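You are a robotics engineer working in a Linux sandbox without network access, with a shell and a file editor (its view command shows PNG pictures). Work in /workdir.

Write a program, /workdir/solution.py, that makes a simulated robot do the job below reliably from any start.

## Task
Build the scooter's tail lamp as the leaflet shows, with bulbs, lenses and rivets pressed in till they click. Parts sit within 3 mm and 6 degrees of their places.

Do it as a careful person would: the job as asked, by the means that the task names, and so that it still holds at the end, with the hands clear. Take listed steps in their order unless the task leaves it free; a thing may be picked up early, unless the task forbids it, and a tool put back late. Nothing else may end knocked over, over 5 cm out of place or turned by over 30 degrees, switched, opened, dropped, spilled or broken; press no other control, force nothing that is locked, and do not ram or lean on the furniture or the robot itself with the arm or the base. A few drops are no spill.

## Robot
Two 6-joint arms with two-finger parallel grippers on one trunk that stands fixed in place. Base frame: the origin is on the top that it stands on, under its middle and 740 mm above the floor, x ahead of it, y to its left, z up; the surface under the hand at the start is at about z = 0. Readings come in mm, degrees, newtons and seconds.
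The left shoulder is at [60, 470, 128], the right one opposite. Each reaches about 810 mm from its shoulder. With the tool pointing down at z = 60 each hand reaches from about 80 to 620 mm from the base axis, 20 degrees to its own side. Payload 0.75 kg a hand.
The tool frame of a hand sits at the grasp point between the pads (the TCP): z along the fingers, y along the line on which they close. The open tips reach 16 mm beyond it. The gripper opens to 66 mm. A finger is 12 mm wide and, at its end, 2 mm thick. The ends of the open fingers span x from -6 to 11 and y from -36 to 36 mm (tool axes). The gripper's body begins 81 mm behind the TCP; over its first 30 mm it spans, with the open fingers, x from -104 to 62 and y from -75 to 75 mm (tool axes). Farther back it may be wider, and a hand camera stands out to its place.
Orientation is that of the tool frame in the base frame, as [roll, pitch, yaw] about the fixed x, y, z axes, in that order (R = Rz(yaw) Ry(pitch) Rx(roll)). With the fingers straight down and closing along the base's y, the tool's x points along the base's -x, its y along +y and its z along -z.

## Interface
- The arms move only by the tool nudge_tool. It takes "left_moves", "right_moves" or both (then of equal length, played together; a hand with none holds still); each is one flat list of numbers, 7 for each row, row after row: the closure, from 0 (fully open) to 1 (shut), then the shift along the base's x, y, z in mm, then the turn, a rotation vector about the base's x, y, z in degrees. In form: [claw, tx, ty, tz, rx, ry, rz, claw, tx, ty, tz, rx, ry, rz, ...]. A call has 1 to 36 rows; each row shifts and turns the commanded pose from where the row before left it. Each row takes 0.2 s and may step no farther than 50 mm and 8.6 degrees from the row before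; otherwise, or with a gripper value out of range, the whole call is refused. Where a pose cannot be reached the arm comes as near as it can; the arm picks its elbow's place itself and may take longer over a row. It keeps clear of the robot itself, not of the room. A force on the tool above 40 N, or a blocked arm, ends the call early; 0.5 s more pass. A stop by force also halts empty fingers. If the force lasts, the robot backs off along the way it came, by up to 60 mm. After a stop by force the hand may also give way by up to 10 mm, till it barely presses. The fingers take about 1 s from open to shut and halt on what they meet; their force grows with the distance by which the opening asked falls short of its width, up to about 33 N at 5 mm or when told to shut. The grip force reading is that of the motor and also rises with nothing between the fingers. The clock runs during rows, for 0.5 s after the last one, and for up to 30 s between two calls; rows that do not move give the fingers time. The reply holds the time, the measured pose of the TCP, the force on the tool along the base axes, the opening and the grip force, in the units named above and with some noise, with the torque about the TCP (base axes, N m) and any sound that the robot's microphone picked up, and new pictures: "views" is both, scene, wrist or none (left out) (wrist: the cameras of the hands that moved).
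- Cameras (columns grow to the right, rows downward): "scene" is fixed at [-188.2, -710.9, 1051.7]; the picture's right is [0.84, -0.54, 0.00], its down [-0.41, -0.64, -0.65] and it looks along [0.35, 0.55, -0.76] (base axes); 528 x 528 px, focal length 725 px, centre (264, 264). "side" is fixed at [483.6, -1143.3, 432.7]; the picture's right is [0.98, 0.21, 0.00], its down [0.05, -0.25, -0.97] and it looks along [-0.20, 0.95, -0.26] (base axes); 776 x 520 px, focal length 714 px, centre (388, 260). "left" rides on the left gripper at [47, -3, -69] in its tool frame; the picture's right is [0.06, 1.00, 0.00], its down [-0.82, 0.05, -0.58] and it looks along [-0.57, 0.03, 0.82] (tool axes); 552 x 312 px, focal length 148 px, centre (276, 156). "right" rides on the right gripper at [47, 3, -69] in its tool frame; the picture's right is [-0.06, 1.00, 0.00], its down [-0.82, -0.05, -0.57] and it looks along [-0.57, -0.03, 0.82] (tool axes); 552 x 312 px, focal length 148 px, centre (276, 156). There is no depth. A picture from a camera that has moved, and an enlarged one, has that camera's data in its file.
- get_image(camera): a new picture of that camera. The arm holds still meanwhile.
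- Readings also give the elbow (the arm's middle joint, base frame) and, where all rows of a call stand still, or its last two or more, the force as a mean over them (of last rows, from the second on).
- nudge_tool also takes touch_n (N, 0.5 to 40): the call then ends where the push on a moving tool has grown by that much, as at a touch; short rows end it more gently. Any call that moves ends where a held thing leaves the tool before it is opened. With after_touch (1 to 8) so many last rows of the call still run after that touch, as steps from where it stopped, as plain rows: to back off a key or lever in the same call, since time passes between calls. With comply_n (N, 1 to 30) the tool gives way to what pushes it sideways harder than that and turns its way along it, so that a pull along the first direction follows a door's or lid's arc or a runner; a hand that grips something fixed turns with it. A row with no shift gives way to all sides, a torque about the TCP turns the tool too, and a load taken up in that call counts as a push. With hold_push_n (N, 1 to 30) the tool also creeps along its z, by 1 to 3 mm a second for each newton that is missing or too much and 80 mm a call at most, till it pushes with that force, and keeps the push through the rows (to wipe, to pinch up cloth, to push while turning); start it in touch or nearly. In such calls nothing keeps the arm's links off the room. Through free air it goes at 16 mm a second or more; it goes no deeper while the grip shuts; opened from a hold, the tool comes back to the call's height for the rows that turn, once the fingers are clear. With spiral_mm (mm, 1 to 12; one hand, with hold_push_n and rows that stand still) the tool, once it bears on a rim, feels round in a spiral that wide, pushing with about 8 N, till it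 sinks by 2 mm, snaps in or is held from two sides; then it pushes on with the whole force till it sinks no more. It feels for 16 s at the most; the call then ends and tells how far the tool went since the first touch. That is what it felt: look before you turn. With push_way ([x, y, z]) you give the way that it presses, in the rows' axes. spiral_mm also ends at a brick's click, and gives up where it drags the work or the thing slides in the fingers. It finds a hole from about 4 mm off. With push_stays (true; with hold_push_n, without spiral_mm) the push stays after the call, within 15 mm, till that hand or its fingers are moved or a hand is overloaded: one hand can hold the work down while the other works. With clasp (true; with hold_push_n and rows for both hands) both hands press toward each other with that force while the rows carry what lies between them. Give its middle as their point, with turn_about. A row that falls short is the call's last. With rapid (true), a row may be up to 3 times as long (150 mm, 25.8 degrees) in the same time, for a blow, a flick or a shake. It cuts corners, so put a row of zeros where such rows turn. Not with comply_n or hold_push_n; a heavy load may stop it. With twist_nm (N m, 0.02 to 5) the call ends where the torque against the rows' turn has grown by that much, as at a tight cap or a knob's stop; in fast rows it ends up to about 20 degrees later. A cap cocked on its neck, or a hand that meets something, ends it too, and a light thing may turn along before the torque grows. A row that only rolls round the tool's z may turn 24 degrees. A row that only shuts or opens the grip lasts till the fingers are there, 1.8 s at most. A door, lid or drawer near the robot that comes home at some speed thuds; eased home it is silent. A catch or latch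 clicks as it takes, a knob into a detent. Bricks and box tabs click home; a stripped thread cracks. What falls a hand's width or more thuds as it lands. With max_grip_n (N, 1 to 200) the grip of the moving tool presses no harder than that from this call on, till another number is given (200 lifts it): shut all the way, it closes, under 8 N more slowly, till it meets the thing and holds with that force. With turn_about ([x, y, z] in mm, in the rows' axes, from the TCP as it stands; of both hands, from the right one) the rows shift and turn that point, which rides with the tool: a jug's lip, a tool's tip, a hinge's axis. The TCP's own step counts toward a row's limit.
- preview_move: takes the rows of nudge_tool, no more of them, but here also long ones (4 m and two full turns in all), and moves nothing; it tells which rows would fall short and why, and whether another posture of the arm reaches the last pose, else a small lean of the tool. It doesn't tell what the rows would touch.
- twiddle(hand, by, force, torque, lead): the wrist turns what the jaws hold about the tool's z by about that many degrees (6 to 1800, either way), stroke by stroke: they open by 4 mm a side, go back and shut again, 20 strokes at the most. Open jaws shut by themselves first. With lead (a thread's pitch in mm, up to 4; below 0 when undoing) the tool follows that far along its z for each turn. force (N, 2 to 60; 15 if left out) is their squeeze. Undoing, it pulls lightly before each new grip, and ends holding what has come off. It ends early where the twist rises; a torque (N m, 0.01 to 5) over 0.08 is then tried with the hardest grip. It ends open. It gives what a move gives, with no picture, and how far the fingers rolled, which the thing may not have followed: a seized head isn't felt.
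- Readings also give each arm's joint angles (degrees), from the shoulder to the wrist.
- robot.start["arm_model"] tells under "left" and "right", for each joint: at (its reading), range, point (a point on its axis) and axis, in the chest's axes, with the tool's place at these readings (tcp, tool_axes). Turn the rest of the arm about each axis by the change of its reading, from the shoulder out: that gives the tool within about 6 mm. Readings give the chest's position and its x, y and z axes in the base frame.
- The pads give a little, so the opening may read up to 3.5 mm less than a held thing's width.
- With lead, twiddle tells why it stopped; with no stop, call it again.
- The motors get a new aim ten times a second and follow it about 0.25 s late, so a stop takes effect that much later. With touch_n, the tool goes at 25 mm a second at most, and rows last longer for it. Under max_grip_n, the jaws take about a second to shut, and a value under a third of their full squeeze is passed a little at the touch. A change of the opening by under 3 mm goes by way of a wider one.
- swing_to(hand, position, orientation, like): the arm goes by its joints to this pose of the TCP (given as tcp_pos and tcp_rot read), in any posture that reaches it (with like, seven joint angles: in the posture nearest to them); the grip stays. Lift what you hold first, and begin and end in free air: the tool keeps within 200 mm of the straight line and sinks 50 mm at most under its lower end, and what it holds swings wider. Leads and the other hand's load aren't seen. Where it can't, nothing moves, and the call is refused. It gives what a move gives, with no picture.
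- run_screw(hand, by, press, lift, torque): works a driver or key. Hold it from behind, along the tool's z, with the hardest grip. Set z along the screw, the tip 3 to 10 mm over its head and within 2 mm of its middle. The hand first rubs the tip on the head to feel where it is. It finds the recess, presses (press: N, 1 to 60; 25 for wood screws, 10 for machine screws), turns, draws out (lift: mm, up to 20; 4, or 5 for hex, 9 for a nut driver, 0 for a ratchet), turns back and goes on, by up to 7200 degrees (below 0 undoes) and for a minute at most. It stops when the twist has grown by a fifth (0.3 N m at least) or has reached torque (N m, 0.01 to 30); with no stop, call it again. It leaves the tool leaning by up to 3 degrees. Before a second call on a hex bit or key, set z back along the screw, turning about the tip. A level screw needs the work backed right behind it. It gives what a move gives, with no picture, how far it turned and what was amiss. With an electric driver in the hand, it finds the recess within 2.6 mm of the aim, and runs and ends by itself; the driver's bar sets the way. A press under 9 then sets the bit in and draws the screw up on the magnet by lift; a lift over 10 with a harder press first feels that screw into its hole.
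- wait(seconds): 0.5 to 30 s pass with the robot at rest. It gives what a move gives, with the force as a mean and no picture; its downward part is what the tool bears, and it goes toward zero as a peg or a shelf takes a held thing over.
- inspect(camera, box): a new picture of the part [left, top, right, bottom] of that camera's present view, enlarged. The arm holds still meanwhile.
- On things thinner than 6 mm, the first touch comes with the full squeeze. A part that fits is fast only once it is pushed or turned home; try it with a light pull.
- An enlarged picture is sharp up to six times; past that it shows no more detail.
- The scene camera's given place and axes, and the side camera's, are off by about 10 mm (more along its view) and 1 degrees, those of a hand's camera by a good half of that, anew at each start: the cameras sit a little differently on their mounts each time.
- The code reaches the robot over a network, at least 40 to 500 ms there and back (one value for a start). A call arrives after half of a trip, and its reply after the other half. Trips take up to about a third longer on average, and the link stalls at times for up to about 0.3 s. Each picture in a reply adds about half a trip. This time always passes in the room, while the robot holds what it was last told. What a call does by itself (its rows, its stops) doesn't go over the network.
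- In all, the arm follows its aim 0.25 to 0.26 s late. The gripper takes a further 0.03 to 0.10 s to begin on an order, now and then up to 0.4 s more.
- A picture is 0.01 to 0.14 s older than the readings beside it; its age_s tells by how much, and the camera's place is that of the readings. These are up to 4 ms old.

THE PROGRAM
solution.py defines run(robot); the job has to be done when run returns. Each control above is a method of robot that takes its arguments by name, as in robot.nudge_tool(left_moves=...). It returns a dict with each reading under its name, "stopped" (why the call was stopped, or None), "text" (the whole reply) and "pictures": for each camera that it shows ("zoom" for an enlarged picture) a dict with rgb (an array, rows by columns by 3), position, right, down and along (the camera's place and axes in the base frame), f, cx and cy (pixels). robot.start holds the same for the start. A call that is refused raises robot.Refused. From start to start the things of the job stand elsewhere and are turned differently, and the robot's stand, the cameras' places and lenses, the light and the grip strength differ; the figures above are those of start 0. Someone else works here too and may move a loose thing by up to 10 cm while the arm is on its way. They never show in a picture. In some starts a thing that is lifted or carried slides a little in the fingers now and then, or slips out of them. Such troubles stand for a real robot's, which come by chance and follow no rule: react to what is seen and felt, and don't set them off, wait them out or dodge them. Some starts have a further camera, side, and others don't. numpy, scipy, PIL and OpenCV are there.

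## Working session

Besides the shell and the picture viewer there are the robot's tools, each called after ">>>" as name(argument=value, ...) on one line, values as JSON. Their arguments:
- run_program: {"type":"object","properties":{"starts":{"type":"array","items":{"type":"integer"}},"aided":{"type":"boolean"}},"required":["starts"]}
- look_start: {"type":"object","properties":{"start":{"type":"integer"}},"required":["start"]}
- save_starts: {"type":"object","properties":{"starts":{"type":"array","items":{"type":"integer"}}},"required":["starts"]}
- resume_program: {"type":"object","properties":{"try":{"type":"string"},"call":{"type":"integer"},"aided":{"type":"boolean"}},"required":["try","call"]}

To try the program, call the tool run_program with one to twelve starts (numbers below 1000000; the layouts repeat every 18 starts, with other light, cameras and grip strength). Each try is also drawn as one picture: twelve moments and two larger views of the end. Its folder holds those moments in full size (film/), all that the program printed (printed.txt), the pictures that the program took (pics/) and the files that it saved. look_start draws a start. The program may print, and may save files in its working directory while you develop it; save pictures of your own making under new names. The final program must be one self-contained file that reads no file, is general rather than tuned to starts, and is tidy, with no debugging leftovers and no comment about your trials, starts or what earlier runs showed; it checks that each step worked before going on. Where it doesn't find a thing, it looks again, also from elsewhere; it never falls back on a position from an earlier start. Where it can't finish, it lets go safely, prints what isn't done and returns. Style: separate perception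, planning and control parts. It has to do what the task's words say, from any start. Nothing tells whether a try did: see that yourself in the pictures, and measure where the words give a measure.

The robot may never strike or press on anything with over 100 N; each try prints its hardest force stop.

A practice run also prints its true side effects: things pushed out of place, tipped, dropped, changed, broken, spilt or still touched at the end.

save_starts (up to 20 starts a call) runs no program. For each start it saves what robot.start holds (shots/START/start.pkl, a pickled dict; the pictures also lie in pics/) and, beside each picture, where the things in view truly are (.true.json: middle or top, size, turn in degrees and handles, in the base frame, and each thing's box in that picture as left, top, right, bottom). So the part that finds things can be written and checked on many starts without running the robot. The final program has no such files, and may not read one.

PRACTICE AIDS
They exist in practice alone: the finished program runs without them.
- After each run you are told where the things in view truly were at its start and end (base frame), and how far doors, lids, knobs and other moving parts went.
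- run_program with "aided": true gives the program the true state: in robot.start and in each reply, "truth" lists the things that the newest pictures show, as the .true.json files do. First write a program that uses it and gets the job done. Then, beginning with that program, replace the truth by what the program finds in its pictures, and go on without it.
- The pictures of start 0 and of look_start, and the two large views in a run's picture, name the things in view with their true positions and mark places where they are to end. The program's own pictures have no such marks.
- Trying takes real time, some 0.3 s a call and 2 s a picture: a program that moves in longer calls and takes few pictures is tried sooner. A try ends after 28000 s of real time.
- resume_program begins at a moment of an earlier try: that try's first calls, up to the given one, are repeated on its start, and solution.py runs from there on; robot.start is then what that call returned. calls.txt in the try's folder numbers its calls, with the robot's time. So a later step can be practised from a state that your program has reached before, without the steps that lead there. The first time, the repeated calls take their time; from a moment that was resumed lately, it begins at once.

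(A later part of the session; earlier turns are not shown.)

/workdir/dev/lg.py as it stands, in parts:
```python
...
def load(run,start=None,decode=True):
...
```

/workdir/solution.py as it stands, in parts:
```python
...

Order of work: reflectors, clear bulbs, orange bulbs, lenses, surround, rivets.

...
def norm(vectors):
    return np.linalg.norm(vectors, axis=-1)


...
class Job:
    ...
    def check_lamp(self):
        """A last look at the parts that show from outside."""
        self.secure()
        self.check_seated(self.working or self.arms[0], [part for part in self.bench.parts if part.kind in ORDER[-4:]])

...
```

>>> run_program(starts=[143,144,145,146,147,148])

```text
start 143: the program ran to its end; ended at 722 s after 308 calls; force stops 0; side effects: none; picture: runs/032_start143/film.png
truly, at the start (base frame, mm): long reflector middle [305.0, 158.0, 10.0], turned -170.0 degrees; round reflector middle [328.0, -51.0, 10.0], turned 54.0 degrees; round reflector middle [147.0, 161.0, 10.0], turned 62.0 degrees; black lamp surround middle [463.0, 1.0, 7.0], turned -95.0 degrees; clear stop bulb middle [179.0, -81.0, 21.0], turned -40.0 degrees; clear stop bulb middle [205.0, -169.0, 21.0], turned -114.0 degrees; orange indicator bulb middle [336.0, -170.0, 19.0], turned 7.0 degrees; orange indicator bulb middle [462.0, -252.0, 19.0], turned -130.0 degrees; red lens middle [352.0, 53.0, 24.0], turned -150.0 degrees; orange lens middle [478.0, 221.0, 24.0], turned -45.0 degrees; orange lens middle [284.0, 250.0, 24.0], turned 82.0 degrees; push rivet middle [390.0, -31.0, 12.0], turned 101.0 degrees; push rivet middle [217.0, -234.0, 12.0], turned -18.0 degrees; bulb board middle [303.0, -255.0, 10.0], turned -90.0 degrees;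 large lapped valve middle [274.0, -405.0, 40.0], turned -90.0 degrees; red rubber seal middle [380.0, -433.0, 14.0], turned -90.0 degrees
truly, at the end (base frame, mm): long reflector middle [263.0, -41.0, 44.0], turned 90.0 degrees; round reflector middle [263.0, -116.0, 44.0], turned 114.0 degrees; round reflector middle [263.0, 37.0, 44.0], turned 78.0 degrees; black lamp surround middle [263.0, -40.0, 41.0], turned -90.0 degrees; clear stop bulb middle [263.0, -20.0, 57.0], turned -90.0 degrees; clear stop bulb middle [263.0, -60.0, 57.0], turned -91.0 degrees; orange indicator bulb middle [263.0, 36.0, 55.0], turned 90.0 degrees; orange indicator bulb middle [263.0, -116.0, 55.0], turned -90.0 degrees; red lens middle [263.0, -40.0, 58.0], turned -90.0 degrees; orange lens middle [263.0, 36.0, 58.0], turned -74.0 degrees; orange lens middle [263.0, -116.0, 58.0], turned 23.0 degrees; push rivet middle [263.0, 77.0, 37.0], turned 73.0 degrees; push rivet middle [263.0, -157.0, 37.0], turned 41.0 degrees; large lapped valve middle [274.0, -405.0, 40.0], turned -90.0 degrees; small lapped valve middle [274.0, -465.0, 40.0], turned -90.0 degrees; piston box middle [275.0, 460.0, 25.0], turned -86.0 degrees
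truly, parts that move: brown carton right top flap turns from 90 (shut) to 0 (open) degrees: -0 at the start, -0 to -0 on the way, -0 at the end
Setback: the fingers do not get down beside the surround
The tail lamp is built.

start 144: the program ran to its end; ended at 775 s after 315 calls; force stops 0; side effects: none; picture: runs/032_start144/film.png
truly, at the start (base frame, mm): long reflector middle [185.0, -54.0, 10.0], turned 137.0 degrees; round reflector middle [95.0, 58.0, 10.0], turned 16.0 degrees; round reflector middle [388.0, 143.0, 10.0], turned -45.0 degrees; black lamp surround middle [462.0, -99.0, 7.0], turned -86.0 degrees; clear stop bulb middle [129.0, -155.0, 21.0], turned -7.0 degrees; clear stop bulb middle [332.0, -98.0, 21.0], turned 94.0 degrees; orange indicator bulb middle [236.0, 104.0, 19.0], turned -123.0 degrees; orange indicator bulb middle [146.0, -280.0, 19.0], turned -5.0 degrees; red lens middle [266.0, 278.0, 24.0], turned -140.0 degrees; orange lens middle [324.0, 57.0, 24.0], turned 53.0 degrees; orange lens middle [434.0, 224.0, 24.0], turned -140.0 degrees; push rivet middle [389.0, -112.0, 12.0], turned -4.0 degrees; push rivet middle [450.0, -298.0, 12.0], turned -175.0 degrees; large lapped valve middle [274.0, -405.0, 40.0], turned -90.0 degrees; red rubber seal middle [380.0, -433.0, 14.0], turned -90.0 degrees; bulb board middle [303.0, -255.0, 10.0], turned -90.0 degrees
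truly, at the end (base frame, mm): long reflector middle [263.0, -40.0, 44.0], turned 90.0 degrees; round reflector middle [263.0, -116.0, 44.0], turned 45.0 degrees; round reflector middle [263.0, 37.0, 44.0], turned -60.0 degrees; black lamp surround middle [263.0, -40.0, 41.0], turned -90.0 degrees; clear stop bulb middle [263.0, -60.0, 57.0], turned -90.0 degrees; clear stop bulb middle [263.0, -20.0, 57.0], turned 90.0 degrees; orange indicator bulb middle [263.0, 36.0, 55.0], turned -90.0 degrees; orange indicator bulb middle [263.0, -116.0, 55.0], turned -90.0 degrees; red lens middle [263.0, -40.0, 58.0], turned 90.0 degrees; orange lens middle [263.0, 36.0, 58.0], turned -7.0 degrees; orange lens middle [263.0, -116.0, 58.0], turned 174.0 degrees; push rivet middle [263.0, -157.0, 37.0], turned 40.0 degrees; push rivet middle [263.0, 77.0, 37.0], turned -148.0 degrees; large lapped valve middle [274.0, -405.0, 40.0], turned -90.0 degrees; small lapped valve middle [274.0, -465.0, 40.0], turned -90.0 degrees; piston box middle [275.0, 460.0, 25.0], turned -86.0 degrees
truly, parts that move: brown carton right top flap turns from 90 (shut) to 0 (open) degrees: -0 at the start, -0 to -0 on the way, -0 at the end
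Setback: the rivet is not where it was
The tail lamp is built.

start 145: the program ran to its end; ended at 723 s after 329 calls; force stops 0; side effects: none; picture: runs/032_start145/film.png
truly, at the start (base frame, mm): long reflector middle [397.0, -145.0, 10.0], turned -105.0 degrees; round reflector middle [131.0, -33.0, 10.0], turned 60.0 degrees; round reflector middle [385.0, 161.0, 10.0], turned -62.0 degrees; black lamp surround middle [493.0, 6.0, 7.0], turned 90.0 degrees; clear stop bulb middle [181.0, 38.0, 21.0], turned -15.0 degrees; clear stop bulb middle [120.0, -148.0, 21.0], turned -143.0 degrees; orange indicator bulb middle [156.0, -300.0, 19.0], turned 131.0 degrees; orange indicator bulb middle [205.0, -128.0, 19.0], turned -138.0 degrees; red lens middle [343.0, 26.0, 24.0], turned -68.0 degrees; orange lens middle [270.0, 240.0, 24.0], turned -57.0 degrees; orange lens middle [136.0, 160.0, 24.0], turned -66.0 degrees; push rivet middle [305.0, -80.0, 12.0], turned 46.0 degrees; push rivet middle [456.0, -287.0, 12.0], turned -27.0 degrees; bulb board middle [304.0, -255.0, 10.0], turned -90.0 degrees; large lapped valve middle [274.0, -405.0, 40.0], turned -90.0 degrees; small lapped valve middle [274.0, -465.0, 40.0], turned -90.0 degrees
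truly, at the end (base frame, mm): long reflector middle [263.0, -39.0, 44.0], turned -90.0 degrees; round reflector middle [263.0, -116.0, 44.0], turned -31.0 degrees; round reflector middle [263.0, 36.0, 44.0], turned -76.0 degrees; black lamp surround middle [263.0, -40.0, 41.0], turned 90.0 degrees; clear stop bulb middle [263.0, -60.0, 57.0], turned -90.0 degrees; clear stop bulb middle [263.0, -20.0, 57.0], turned -90.0 degrees; orange indicator bulb middle [263.0, -116.0, 55.0], turned 90.0 degrees; orange indicator bulb middle [263.0, 36.0, 55.0], turned -88.0 degrees; red lens middle [263.0, -40.0, 58.0], turned -90.0 degrees; orange lens middle [263.0, 36.0, 58.0], turned -42.0 degrees; orange lens middle [263.0, -116.0, 58.0], turned -96.0 degrees; push rivet middle [263.0, -157.0, 37.0], turned -58.0 degrees; push rivet middle [263.0, 77.0, 37.0], turned 33.0 degrees; large lapped valve middle [274.0, -405.0, 40.0], turned -90.0 degrees; small lapped valve middle [274.0, -465.0, 40.0], turned -90.0 degrees; piston box middle [275.0, 460.0, 25.0], turned -86.0 degrees
truly, parts that move: brown carton right top flap turns from 90 (shut) to 0 (open) degrees: -0 at the start, -0 to -0 on the way, -0 at the end
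The tail lamp is built.

start 146: the program ran to its end; ended at 724 s after 336 calls; force stops 0; side effects: none; picture: runs/032_start146/film.png
truly, at the start (base frame, mm): long reflector middle [368.0, -38.0, 10.0], turned 77.0 degrees; round reflector middle [117.0, 26.0, 10.0], turned -58.0 degrees; round reflector middle [86.0, 176.0, 10.0], turned -90.0 degrees; black lamp surround middle [464.0, -64.0, 7.0], turned 91.0 degrees; clear stop bulb middle [445.0, -242.0, 21.0], turned -115.0 degrees; clear stop bulb middle [107.0, -159.0, 21.0], turned 79.0 degrees; orange indicator bulb middle [178.0, -44.0, 19.0], turned -73.0 degrees; orange indicator bulb middle [391.0, -125.0, 19.0], turned 56.0 degrees; red lens middle [432.0, 303.0, 24.0], turned -155.0 degrees; orange lens middle [388.0, 198.0, 24.0], turned -33.0 degrees; orange lens middle [303.0, 182.0, 24.0], turned -160.0 degrees; push rivet middle [309.0, 8.0, 12.0], turned 52.0 degrees; push rivet middle [182.0, -79.0, 12.0], turned 65.0 degrees; bulb board middle [303.0, -255.0, 10.0], turned -90.0 degrees; large lapped valve middle [274.0, -405.0, 40.0], turned -90.0 degrees; hollow dowel middle [225.0, -405.0, 18.0], turned -90.0 degrees
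truly, at the end (base frame, mm): long reflector middle [262.0, -40.0, 44.0], turned 90.0 degrees; round reflector middle [263.0, 37.0, 44.0], turned -60.0 degrees; black lamp surround middle [263.0, -40.0, 41.0], turned 90.0 degrees; clear stop bulb middle [263.0, -20.0, 57.0], turned -90.0 degrees; orange indicator bulb middle [263.0, -116.0, 55.0], turned -89.0 degrees; orange indicator bulb middle [263.0, 36.0, 55.0], turned 90.0 degrees; red lens middle [263.0, -40.0, 58.0], turned 90.0 degrees; orange lens middle [263.0, 36.0, 58.0], turned -48.0 degrees; orange lens middle [263.0, -116.0, 58.0], turned 155.0 degrees; push rivet middle [263.0, -157.0, 37.0], turned -23.0 degrees; push rivet middle [263.0, 77.0, 37.0], turned 53.0 degrees; large lapped valve middle [274.0, -405.0, 40.0], turned -90.0 degrees; small lapped valve middle [274.0, -465.0, 40.0], turned -90.0 degrees; piston box middle [275.0, 460.0, 25.0], turned -86.0 degrees; valve block middle [249.0, -435.0, 16.0], turned -90.0 degrees; hollow dowel middle [225.0, -405.0, 18.0], turned -90.0 degrees
The tail lamp is built.

start 147: the program ran to its end; ended at 746 s after 309 calls; force stops 0; side effects: none; picture: runs/032_start147/film.png
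truly, at the start (base frame, mm): long reflector middle [137.0, 37.0, 10.0], turned 3.0 degrees; round reflector middle [82.0, 102.0, 10.0], turned 162.0 degrees; round reflector middle [329.0, -100.0, 10.0], turned 33.0 degrees; black lamp surround middle [465.0, -40.0, 7.0], turned -90.0 degrees; clear stop bulb middle [423.0, -273.0, 21.0], turned -53.0 degrees; clear stop bulb middle [119.0, -57.0, 21.0], turned 83.0 degrees; orange indicator bulb middle [290.0, -346.0, 19.0], turned -34.0 degrees; orange indicator bulb middle [115.0, -123.0, 19.0], turned 24.0 degrees; red lens middle [357.0, 165.0, 24.0], turned 159.0 degrees; orange lens middle [143.0, 200.0, 24.0], turned -163.0 degrees; orange lens middle [360.0, 18.0, 24.0], turned -10.0 degrees; push rivet middle [389.0, -178.0, 12.0], turned 139.0 degrees; push rivet middle [366.0, -48.0, 12.0], turned 28.0 degrees; bulb board middle [303.0, -255.0, 10.0], turned -90.0 degrees; large lapped valve middle [274.0, -405.0, 40.0], turned -90.0 degrees; hollow dowel middle [225.0, -405.0, 18.0], turned -90.0 degrees
truly, at the end (base frame, mm): long reflector middle [263.0, -40.0, 44.0], turned 90.0 degrees; round reflector middle [264.0, -116.0, 44.0], turned 162.0 degrees; round reflector middle [263.0, 36.0, 44.0], turned 108.0 degrees; black lamp surround middle [263.0, -40.0, 41.0], turned -90.0 degrees; clear stop bulb middle [263.0, -60.0, 57.0], turned -90.0 degrees; clear stop bulb middle [263.0, -20.0, 57.0], turned 90.0 degrees; orange indicator bulb middle [263.0, -116.0, 55.0], turned -90.0 degrees; orange indicator bulb middle [263.0, 36.0, 55.0], turned -90.0 degrees; red lens middle [263.0, -40.0, 58.0], turned 90.0 degrees; orange lens middle [263.0, 36.0, 58.0], turned -118.0 degrees; orange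 lens middle [263.0, -116.0, 58.0], turned -11.0 degrees; push rivet middle [263.0, -157.0, 37.0], turned -175.0 degrees; push rivet middle [263.0, 77.0, 37.0], turned -2.0 degrees; large lapped valve middle [274.0, -405.0, 40.0], turned -90.0 degrees; small lapped valve middle [274.0, -465.0, 40.0], turned -90.0 degrees; piston box middle [275.0, 460.0, 25.0], turned -86.0 degrees
truly, parts that move: brown carton back top flap turns from 90 (shut) to 0 (open) degrees: 0 at the start, 0 to 0 on the way, 0 at the end
The tail lamp is built.

start 148: the program ran to its end; ended at 648 s after 303 calls; force stops 0; side effects: none; picture: runs/032_start148/film.png
truly, at the start (base frame, mm): long reflector middle [111.0, 38.0, 10.0], turned 20.0 degrees; round reflector middle [332.0, -17.0, 10.0], turned 131.0 degrees; round reflector middle [131.0, 187.0, 10.0], turned -24.0 degrees; black lamp surround middle [449.0, 38.0, 7.0], turned -92.0 degrees; clear stop bulb middle [212.0, -91.0, 21.0], turned -87.0 degrees; clear stop bulb middle [142.0, -240.0, 21.0], turned -95.0 degrees; orange indicator bulb middle [193.0, -261.0, 19.0], turned 145.0 degrees; orange indicator bulb middle [119.0, -135.0, 19.0], turned -173.0 degrees; red lens middle [328.0, 269.0, 24.0], turned 74.0 degrees; orange lens middle [474.0, 396.0, 24.0], turned -49.0 degrees; orange lens middle [314.0, -102.0, 24.0], turned -21.0 degrees; push rivet middle [425.0, -162.0, 12.0], turned -112.0 degrees; push rivet middle [346.0, 103.0, 12.0], turned 35.0 degrees; bulb board middle [304.0, -205.0, 10.0], turned -90.0 degrees; large lapped valve middle [274.0, -355.0, 40.0], turned -90.0 degrees; tail lamp leaflet middle [632.0, -6.0, 133.0], turned -88.0 degrees
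truly, at the end (base frame, mm): long reflector middle [263.0, 10.0, 44.0], turned 90.0 degrees; round reflector middle [263.0, -66.0, 44.0], turned 176.0 degrees; black lamp surround middle [263.0, 10.0, 41.0], turned -90.0 degrees; clear stop bulb middle [263.0, 30.0, 57.0], turned -90.0 degrees; clear stop bulb middle [263.0, -10.0, 57.0], turned -90.0 degrees; orange indicator bulb middle [263.0, 86.0, 55.0], turned 90.0 degrees; orange indicator bulb middle [263.0, -66.0, 55.0], turned 90.0 degrees; red lens middle [263.0, 10.0, 58.0], turned 90.0 degrees; orange lens middle [263.0, 86.0, 58.0], turned 176.0 degrees; orange lens middle [263.0, -66.0, 58.0], turned 53.0 degrees; push rivet middle [263.0, -107.0, 37.0], turned -68.0 degrees; push rivet middle [263.0, 127.0, 37.0], turned 5.0 degrees; small lapped valve middle [274.0, -415.0, 40.0], turned -90.0 degrees; large lapped valve middle [274.0, -355.0, 40.0], turned -90.0 degrees; piston box middle [275.0, 510.0, 25.0], turned -86.0 degrees; hollow dowel middle [225.0, -415.0, 18.0], turned -90.0 degrees
truly, parts that move: brown carton right top flap turns from 90 (shut) to 0 (open) degrees: -0 at the start, -0 to -0 on the way, -0 at the end
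The tail lamp is built.
```

```bash
cd /workdir && ls runs/031_start138 runs/031_start138/film; ls runs/031_start138/pics | wc -l; ls runs/031_start138/pics | tail -6; grep -n -i "snap\|pop" runs/031_start138/calls.txt | head -3 | cut -c1-200; sed -n 180,184p runs/031_start138/calls.txt | cut -c1-200
```

```text
runs/031_start138:
calls.txt
film
film.png
pics
printed.txt
solution.py

runs/031_start138/film:
00_0s.png
01_25s.png
02_54s.png
03_91s.png
04_117s.png
05_179s.png
06_227s.png
07_288s.png
08_364s.png
09_480s.png
10_597s.png
11_699s.png
202
347_zoom.json
347_zoom.png
356_zoom.json
356_zoom.png
358_zoom.json
358_zoom.png
180 402.2 s inspect
181 407.5 s nudge_tool
182 413.4 s nudge_tool
183 413.6 s inspect
184 417.9 s nudge_tool
```

>>> run_program(starts=[149,150,151,152,153,154])

```text
start 149: the program ran to its end; ended at 721 s after 311 calls; force stops 0; side effects: none; picture: runs/033_start149/film.png
truly, at the start (base frame, mm): long reflector middle [183.0, -81.0, 10.0], turned -121.0 degrees; round reflector middle [362.0, 364.0, 10.0], turned -90.0 degrees; round reflector middle [181.0, 283.0, 10.0], turned 70.0 degrees; black lamp surround middle [453.0, -5.0, 7.0], turned -95.0 degrees; clear stop bulb middle [486.0, -167.0, 21.0], turned 87.0 degrees; clear stop bulb middle [350.0, 4.0, 21.0], turned -179.0 degrees; orange indicator bulb middle [190.0, -245.0, 19.0], turned 100.0 degrees; orange indicator bulb middle [113.0, -51.0, 19.0], turned 172.0 degrees; red lens middle [196.0, 123.0, 24.0], turned 67.0 degrees; orange lens middle [358.0, 139.0, 24.0], turned -114.0 degrees; orange lens middle [330.0, 223.0, 24.0], turned 71.0 degrees; push rivet middle [326.0, -105.0, 12.0], turned 142.0 degrees; push rivet middle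 [450.0, -289.0, 12.0], turned -40.0 degrees; bulb board middle [304.0, -205.0, 10.0], turned -90.0 degrees; large lapped valve middle [274.0, -355.0, 40.0], turned -90.0 degrees; hollow dowel middle [225.0, -355.0, 18.0], turned -90.0 degrees
truly, at the end (base frame, mm): long reflector middle [263.0, 10.0, 44.0], turned -90.0 degrees; round reflector middle [263.0, -66.0, 44.0], turned -150.0 degrees; round reflector middle [263.0, 86.0, 44.0], turned 69.0 degrees; black lamp surround middle [263.0, 10.0, 41.0], turned -90.0 degrees; clear stop bulb middle [263.0, 30.0, 57.0], turned 90.0 degrees; clear stop bulb middle [263.0, -10.0, 57.0], turned 90.0 degrees; orange indicator bulb middle [263.0, -66.0, 55.0], turned 90.0 degrees; orange indicator bulb middle [263.0, 86.0, 55.0], turned 90.0 degrees; red lens middle [263.0, 10.0, 58.0], turned 90.0 degrees; orange lens middle [263.0, 86.0, 58.0], turned -129.0 degrees; orange lens middle [263.0, -66.0, 58.0], turned 41.0 degrees; push rivet middle [263.0, 127.0, 37.0], turned 144.0 degrees; push rivet middle [263.0, -107.0, 37.0], turned 53.0 degrees; small lapped valve middle [274.0, -415.0, 40.0], turned -90.0 degrees; large lapped valve middle [274.0, -355.0, 40.0], turned -90.0 degrees; hollow dowel middle [225.0, -415.0, 18.0], turned -90.0 degrees
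The tail lamp is built.

start 150: the program ran to its end; ended at 726 s after 325 calls; force stops 0; side effects: none; picture: runs/033_start150/film.png
truly, at the start (base frame, mm): long reflector middle [484.0, -259.0, 10.0], turned 104.0 degrees; round reflector middle [361.0, 186.0, 10.0], turned 61.0 degrees; round reflector middle [211.0, 54.0, 10.0], turned -28.0 degrees; black lamp surround middle [474.0, -64.0, 7.0], turned -95.0 degrees; clear stop bulb middle [195.0, -332.0, 21.0], turned -107.0 degrees; clear stop bulb middle [146.0, -110.0, 21.0], turned 173.0 degrees; orange indicator bulb middle [201.0, -89.0, 19.0], turned 52.0 degrees; orange indicator bulb middle [306.0, -163.0, 19.0], turned -94.0 degrees; red lens middle [346.0, -82.0, 24.0], turned 84.0 degrees; orange lens middle [174.0, 165.0, 24.0], turned -123.0 degrees; orange lens middle [507.0, 220.0, 24.0], turned 52.0 degrees; push rivet middle [346.0, -168.0, 12.0], turned 127.0 degrees; push rivet middle [202.0, -255.0, 12.0], turned -86.0 degrees; large lapped valve middle [274.0, -405.0, 40.0], turned -90.0 degrees; bulb board middle [304.0, -255.0, 10.0], turned -90.0 degrees; small lapped valve middle [274.0, -465.0, 40.0], turned -90.0 degrees
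truly, at the end (base frame, mm): long reflector middle [263.0, -39.0, 44.0], turned 90.0 degrees; round reflector middle [263.0, 36.0, 44.0], turned 45.0 degrees; round reflector middle [262.0, -116.0, 44.0], turned 47.0 degrees; black lamp surround middle [263.0, -40.0, 41.0], turned -90.0 degrees; clear stop bulb middle [263.0, -20.0, 57.0], turned -90.0 degrees; clear stop bulb middle [263.0, -60.0, 57.0], turned 90.0 degrees; orange indicator bulb middle [263.0, 36.0, 55.0], turned 89.0 degrees; orange indicator bulb middle [263.0, -116.0, 55.0], turned -90.0 degrees; red lens middle [263.0, -40.0, 58.0], turned 90.0 degrees; orange lens middle [263.0, 36.0, 58.0], turned -138.0 degrees; orange lens middle [263.0, -116.0, 58.0], turned 6.0 degrees; push rivet middle [263.0, 77.0, 37.0], turned 172.0 degrees; push rivet middle [263.0, -157.0, 37.0], turned -39.0 degrees; large lapped valve middle [274.0, -405.0, 40.0], turned -90.0 degrees; small lapped valve middle [274.0, -465.0, 40.0], turned -90.0 degrees; piston box middle [275.0, 460.0, 25.0], turned -86.0 degrees
truly, parts that move: brown carton right top flap turns from 90 (shut) to 0 (open) degrees: -0 at the start, -0 to -0 on the way, -0 at the end
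Setback: the round reflector is not where it was
The tail lamp is built.

start 151: the program ran to its end; ended at 782 s after 316 calls; force stops 0; side effects: none; picture: runs/033_start151/film.png
truly, at the start (base frame, mm): long reflector middle [334.0, 123.0, 10.0], turned -119.0 degrees; round reflector middle [154.0, 197.0, 10.0], turned -132.0 degrees; round reflector middle [230.0, 241.0, 10.0], turned -143.0 degrees; black lamp surround middle [456.0, 65.0, 7.0], turned -89.0 degrees; clear stop bulb middle [162.0, -147.0, 21.0], turned 49.0 degrees; clear stop bulb middle [373.0, -175.0, 21.0], turned 89.0 degrees; orange indicator bulb middle [112.0, -169.0, 19.0], turned -130.0 degrees; orange indicator bulb middle [413.0, -324.0, 19.0], turned 106.0 degrees; red lens middle [347.0, -18.0, 24.0], turned -174.0 degrees; orange lens middle [154.0, 36.0, 24.0], turned 30.0 degrees; orange lens middle [385.0, 336.0, 24.0], turned 158.0 degrees; push rivet middle [224.0, -145.0, 12.0], turned 1.0 degrees; push rivet middle [426.0, -185.0, 12.0], turned -142.0 degrees; bulb board middle [304.0, -255.0, 10.0], turned -90.0 degrees; large lapped valve middle [274.0, -405.0, 40.0], turned -90.0 degrees; red rubber seal middle [380.0, -433.0, 14.0], turned -90.0 degrees
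truly, at the end (base frame, mm): long reflector middle [263.0, -40.0, 44.0], turned -90.0 degrees; round reflector middle [263.0, 35.0, 44.0], turned -116.0 degrees; round reflector middle [263.0, -117.0, 44.0], turned -129.0 degrees; black lamp surround middle [263.0, -39.0, 41.0], turned -90.0 degrees; clear stop bulb middle [263.0, -60.0, 57.0], turned 90.0 degrees; orange indicator bulb middle [263.0, -116.0, 55.0], turned -89.0 degrees; orange indicator bulb middle [263.0, 36.0, 55.0], turned 90.0 degrees; red lens middle [263.0, -40.0, 58.0], turned -90.0 degrees; orange lens middle [263.0, 36.0, 58.0], turned 29.0 degrees; orange lens middle [263.0, -116.0, 58.0], turned 30.0 degrees; push rivet middle [263.0, -157.0, 37.0], turned 76.0 degrees; push rivet middle [263.0, 77.0, 37.0], turned -82.0 degrees; large lapped valve middle [274.0, -405.0, 40.0], turned -90.0 degrees; small lapped valve middle [274.0, -465.0, 40.0], turned -90.0 degrees; piston box middle [275.0, 460.0, 25.0], turned -86.0 degrees; valve block middle [249.0, -435.0, 16.0], turned -90.0 degrees
truly, parts that move: brown carton back top flap turns from 90 (shut) to 0 (open) degrees: 0 at the start, 0 to 0 on the way, 0 at the end
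The tail lamp is built.

start 152: the program ran to its end; ended at 713 s after 341 calls; force stops 0; side effects: none; picture: runs/033_start152/film.png
truly, at the start (base frame, mm): long reflector middle [175.0, 111.0, 10.0], turned -132.0 degrees; round reflector middle [244.0, 225.0, 10.0], turned -149.0 degrees; round reflector middle [324.0, 180.0, 10.0], turned 100.0 degrees; black lamp surround middle [492.0, -58.0, 7.0], turned -96.0 degrees; clear stop bulb middle [426.0, -335.0, 21.0], turned 86.0 degrees; clear stop bulb middle [132.0, -72.0, 21.0], turned 50.0 degrees; orange indicator bulb middle [397.0, -184.0, 19.0], turned -177.0 degrees; orange indicator bulb middle [185.0, -119.0, 19.0], turned 5.0 degrees; red lens middle [329.0, 76.0, 24.0], turned 33.0 degrees; orange lens middle [392.0, 211.0, 24.0], turned -119.0 degrees; orange lens middle [494.0, 146.0, 24.0], turned -2.0 degrees; push rivet middle [345.0, -128.0, 12.0], turned -31.0 degrees; push rivet middle [84.0, -209.0, 12.0], turned 100.0 degrees; bulb board middle [304.0, -255.0, 10.0], turned -90.0 degrees; large lapped valve middle [274.0, -405.0, 40.0], turned -90.0 degrees; hollow dowel middle [225.0, -405.0, 18.0], turned -90.0 degrees
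truly, at the end (base frame, mm): long reflector middle [263.0, -40.0, 44.0], turned -90.0 degrees; round reflector middle [263.0, 36.0, 44.0], turned -150.0 degrees; round reflector middle [263.0, -116.0, 44.0], turned 52.0 degrees; black lamp surround middle [263.0, -40.0, 41.0], turned -90.0 degrees; clear stop bulb middle [263.0, -20.0, 57.0], turned 90.0 degrees; clear stop bulb middle [263.0, -60.0, 57.0], turned 90.0 degrees; orange indicator bulb middle [263.0, 36.0, 55.0], turned -90.0 degrees; orange indicator bulb middle [263.0, -116.0, 55.0], turned -90.0 degrees; red lens middle [263.0, -40.0, 58.0], turned 90.0 degrees; orange lens middle [263.0, 36.0, 58.0], turned -149.0 degrees; orange lens middle [263.0, -116.0, 58.0], turned -47.0 degrees; push rivet middle [263.0, 77.0, 37.0], turned -3.0 degrees; push rivet middle [263.0, -157.0, 37.0], turned 99.0 degrees; large lapped valve middle [274.0, -405.0, 40.0], turned -90.0 degrees; small lapped valve middle [274.0, -465.0, 40.0], turned -90.0 degrees; piston box middle [275.0, 460.0, 25.0], turned -86.0 degrees
truly, parts that move: brown carton right top flap turns from 90 (shut) to 0 (open) degrees: -0 at the start, -0 to -0 on the way, -0 at the end
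Setback: the surround is not where it was
The tail lamp is built.

start 153: the program ran to its end; ended at 740 s after 315 calls; force stops 0; side effects: none; picture: runs/033_start153/film.png
truly, at the start (base frame, mm): long reflector middle [160.0, -327.0, 10.0], turned -4.0 degrees; round reflector middle [381.0, -154.0, 10.0], turned -21.0 degrees; round reflector middle [146.0, 29.0, 10.0], turned -158.0 degrees; black lamp surround middle [465.0, -40.0, 7.0], turned -90.0 degrees; clear stop bulb middle [306.0, -3.0, 21.0], turned -89.0 degrees; clear stop bulb middle [188.0, -145.0, 21.0], turned -152.0 degrees; orange indicator bulb middle [435.0, -279.0, 19.0], turned 65.0 degrees; orange indicator bulb middle [278.0, -235.0, 27.0], turned 143.0 degrees; red lens middle [321.0, 81.0, 24.0], turned 137.0 degrees; orange lens middle [302.0, 277.0, 24.0], turned 146.0 degrees; orange lens middle [458.0, 155.0, 24.0], turned -138.0 degrees; push rivet middle [384.0, -71.0, 12.0], turned 134.0 degrees; push rivet middle [447.0, -226.0, 12.0], turned 15.0 degrees; large lapped valve middle [274.0, -405.0, 40.0], turned -90.0 degrees; red rubber seal middle [380.0, -433.0, 14.0], turned -90.0 degrees; seal rest middle [377.0, -443.0, 6.0], turned -90.0 degrees
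truly, at the end (base frame, mm): long reflector middle [263.0, -40.0, 44.0], turned -90.0 degrees; round reflector middle [263.0, -117.0, 44.0], turned -6.0 degrees; round reflector middle [263.0, 36.0, 44.0], turned -114.0 degrees; black lamp surround middle [263.0, -40.0, 41.0], turned -90.0 degrees; clear stop bulb middle [263.0, -60.0, 57.0], turned -90.0 degrees; clear stop bulb middle [263.0, -20.0, 57.0], turned -92.0 degrees; orange indicator bulb middle [263.0, 36.0, 55.0], turned 90.0 degrees; orange indicator bulb middle [263.0, -116.0, 55.0], turned 88.0 degrees; red lens middle [263.0, -40.0, 58.0], turned 90.0 degrees; orange lens middle [263.0, 36.0, 58.0], turned 102.0 degrees; orange lens middle [263.0, -116.0, 58.0], turned -168.0 degrees; push rivet middle [263.0, -157.0, 37.0], turned 177.0 degrees; push rivet middle [263.0, 77.0, 37.0], turned 121.0 degrees; large lapped valve middle [274.0, -405.0, 40.0], turned -90.0 degrees; small lapped valve middle [274.0, -465.0, 40.0], turned -90.0 degrees; piston box middle [275.0, 460.0, 25.0], turned -86.0 degrees
truly, parts that move: brown carton right top flap turns from 90 (shut) to 0 (open) degrees: -0 at the start, -0 to -0 on the way, -0 at the end
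Setback: the fingers do not get down beside the clear bulb
Setback: the rivet is not where it was
The tail lamp is built.

start 154: the program ran to its end; ended at 657 s after 296 calls; force stops 0; side effects: none; picture: runs/033_start154/film.png
truly, at the start (base frame, mm): long reflector middle [377.0, 149.0, 10.0], turned 12.0 degrees; round reflector middle [225.0, 72.0, 10.0], turned -17.0 degrees; round reflector middle [455.0, 218.0, 10.0], turned -99.0 degrees; black lamp surround middle [463.0, -83.0, 7.0], turned -92.0 degrees; clear stop bulb middle [137.0, -124.0, 21.0], turned 36.0 degrees; clear stop bulb middle [173.0, -280.0, 21.0], turned 177.0 degrees; orange indicator bulb middle [52.0, -76.0, 19.0], turned 142.0 degrees; orange indicator bulb middle [350.0, -27.0, 19.0], turned 139.0 degrees; red lens middle [282.0, 264.0, 24.0], turned -137.0 degrees; orange lens middle [123.0, 80.0, 24.0], turned 156.0 degrees; orange lens middle [305.0, 69.0, 24.0], turned 11.0 degrees; push rivet middle [438.0, -300.0, 12.0], turned 140.0 degrees; push rivet middle [359.0, -81.0, 12.0], turned -48.0 degrees; bulb board middle [303.0, -255.0, 10.0], turned -90.0 degrees; tail lamp leaflet middle [618.0, -115.0, 133.0], turned -89.0 degrees; large lapped valve middle [274.0, -405.0, 40.0], turned -90.0 degrees
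truly, at the end (base frame, mm): long reflector middle [263.0, -40.0, 44.0], turned -90.0 degrees; round reflector middle [263.0, -117.0, 44.0], turned -68.0 degrees; round reflector middle [263.0, 35.0, 44.0], turned -129.0 degrees; black lamp surround middle [263.0, -40.0, 41.0], turned -90.0 degrees; clear stop bulb middle [263.0, -60.0, 57.0], turned 89.0 degrees; clear stop bulb middle [263.0, -20.0, 57.0], turned -90.0 degrees; orange indicator bulb middle [263.0, -116.0, 55.0], turned 91.0 degrees; orange indicator bulb middle [263.0, 36.0, 55.0], turned 91.0 degrees; red lens middle [263.0, -40.0, 58.0], turned 90.0 degrees; orange lens middle [263.0, 36.0, 58.0], turned 171.0 degrees; orange lens middle [263.0, -116.0, 58.0], turned 86.0 degrees; push rivet middle [263.0, -157.0, 37.0], turned -160.0 degrees; push rivet middle [263.0, 77.0, 37.0], turned -74.0 degrees; large lapped valve middle [274.0, -405.0, 40.0], turned -90.0 degrees; small lapped valve middle [274.0, -465.0, 40.0], turned -90.0 degrees; piston box middle [275.0, 460.0, 25.0], turned -86.0 degrees
truly, parts that move: brown carton back wall turns from 90 (shut) to 0 (open) degrees: 178 at the start, 178 to 178 on the way, 178 at the end
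The tail lamp is built.
```

```bash
cd /workdir && cat runs/031_start138/pics/358_zoom.json | head -c 600; echo; ls runs/031_start138/pics | grep png | tr '\n' ' '; grep -c inspect runs/031_start138/calls.txt
```

```text
{"position": [264.8, -35.5, 280.7], "right": [0.0878, 0.9962, -0.0012], "down": [0.8588, -0.0751, 0.5068], "along": [0.5048, -0.0456, -0.862], "f": 427.3, "cx": 266.2, "cy": 401.4, "age_s": 0.029}
000_left.png 000_right.png 000_scene.png 000_side.png 006_left.png 008_zoom.png 009_left.png 010_zoom.png 011_left.png 013_zoom.png 014_left.png 015_zoom.png 016_left.png 018_zoom.png 019_left.png 021_zoom.png 022_left.png 023_zoom.png 024_left.png 026_zoom.png 027_left.png 028_zoom.png 029_left.png 031_zoom.png 033_right.png 035_zoom.png 036_right.png 037_zoom.png 038_right.png 040_zoom.png 041_right.png 042_zoom.png 043_right.png 045_zoom.png 046_right.png 048_zoom.png 049_right.png 050_zoom.png 051_right.png 053_zoom.png 054_right.png 055_zoom.png 056_right.png 058_zoom.png 062_zoom.png 064_zoom.png 067_zoom.png 069_zoom.png 072_zoom.png 074_zoom.png 077_zoom.png 079_zoom.png 083_zoom.png 085_zoom.png 088_zoom.png 090_zoom.png 092_zoom.png 096_zoom.png 102_zoom.png 113_zoom.png 117_zoom.png 124_zoom.png 135_zoom.png 138_zoom.png 144_zoom.png 153_zoom.png 155_zoom.png 161_zoom.png 168_zoom.png 177_zoom.png 179_zoom.png 185_zoom.png 193_zoom.png 196_zoom.png 199_zoom.png 206_zoom.png 214_zoom.png 218_zoom.png 223_zoom.png 234_zoom.png 238_zoom.png 240_zoom.png 245_zoom.png 257_zoom.png 268_zoom.png 270_zoom.png 275_zoom.png 284_zoom.png 286_zoom.png 291_zoom.png 301_zoom.png 304_zoom.png 310_zoom.png 319_zoom.png 321_zoom.png 327_zoom.png 337_zoom.png 340_zoom.png 347_zoom.png 356_zoom.png 358_zoom.png 77
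```

```bash
cd /workdir && cat > /tmp/chk.py <<'EOF'
import json,glob,cv2,numpy as np
C=[('031_start138',-116,'orange bulb'),('031_start139',36,'orange bulb'),('032_start146',-116,'round reflector'),('032_start146',-60,'clear bulb'),('032_start148',86,'round reflector'),('033_start151',-20,'clear bulb')]
ims=[]
for d,y,name in C:
    best=[]
    for f in sorted(glob.glob(f'runs/{d}/pics/*_zoom.json')):
        j=json.load(open(f)); im=cv2.imread(f[:-4]+'png'); h,w=im.shape[:2]
        r=np.array(j['along'])+np.array(j['right'])*(w/2-j['cx'])/j['f']+np.array(j['down'])*(h/2-j['cy'])/j['f']; r/=np.linalg.norm(r)
        v=np.array([263,y,55])-j['position']; off=np.linalg.norm(np.cross(v,r))
        if off<20 and np.linalg.norm(v)<170: best.append((j['f'],off,f,im))
    _,off,f,im=max(best,key=lambda b:b[0]); im=cv2.resize(im,(480,271)); cv2.putText(im,f'{d[-3:]} {name} y={y} #{f[-13:-10]}',(4,18),0,.6,(0,255,255),2); ims.append(im)
for d in ('032_start146','033_start153'):
    f=sorted(glob.glob(f'runs/{d}/pics/*_zoom.png'))[-1]; im=cv2.resize(cv2.imread(f),(480,271)); cv2.putText(im,d[-3:]+' last look',(4,18),0,.6,(0,255,255),2); ims.append(im)
cv2.imwrite('v/chk.png',np.vstack([np.hstack(ims[i:i+2]) for i in range(0,8,2)]))
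EOF
python3 /tmp/chk.py; md5sum solution.py runs/033_start154/solution.py; grep -h Setback runs/03[123]_*/printed.txt | sort | uniq -c; grep -l Setback runs/03[123]_*/printed.txt
```

```text
e35e8f626733514c46955d1fba386541  solution.py
e35e8f626733514c46955d1fba386541  runs/033_start154/solution.py
      1 Setback: the fingers do not get down beside the clear bulb
      1 Setback: the fingers do not get down beside the surround
      1 Setback: the orange lens is not where it was
      2 Setback: the rivet is not where it was
      1 Setback: the round reflector is not where it was
      1 Setback: the surround is not where it was
runs/031_start142/printed.txt
runs/032_start143/printed.txt
runs/032_start144/printed.txt
runs/033_start150/printed.txt
runs/033_start152/printed.txt
runs/033_start153/printed.txt
```

View /workdir/v/chk.png

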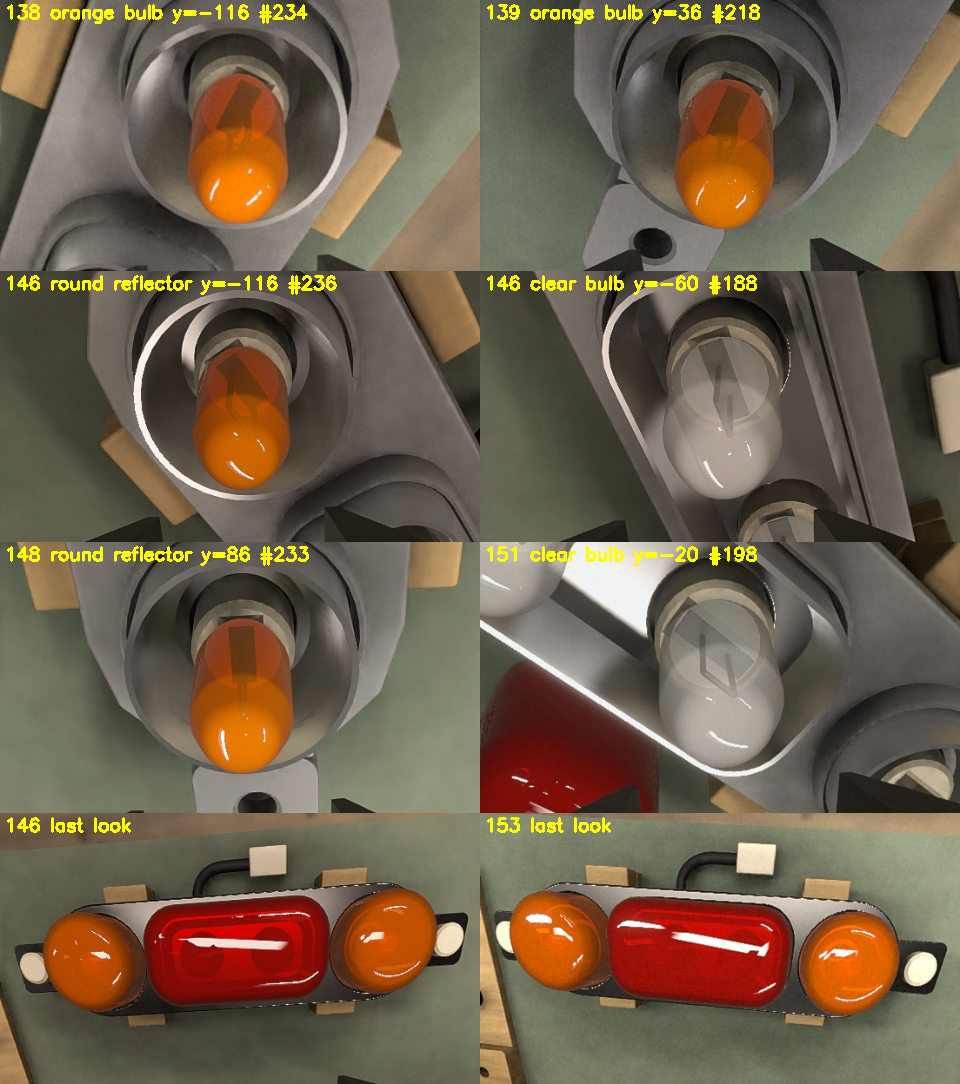

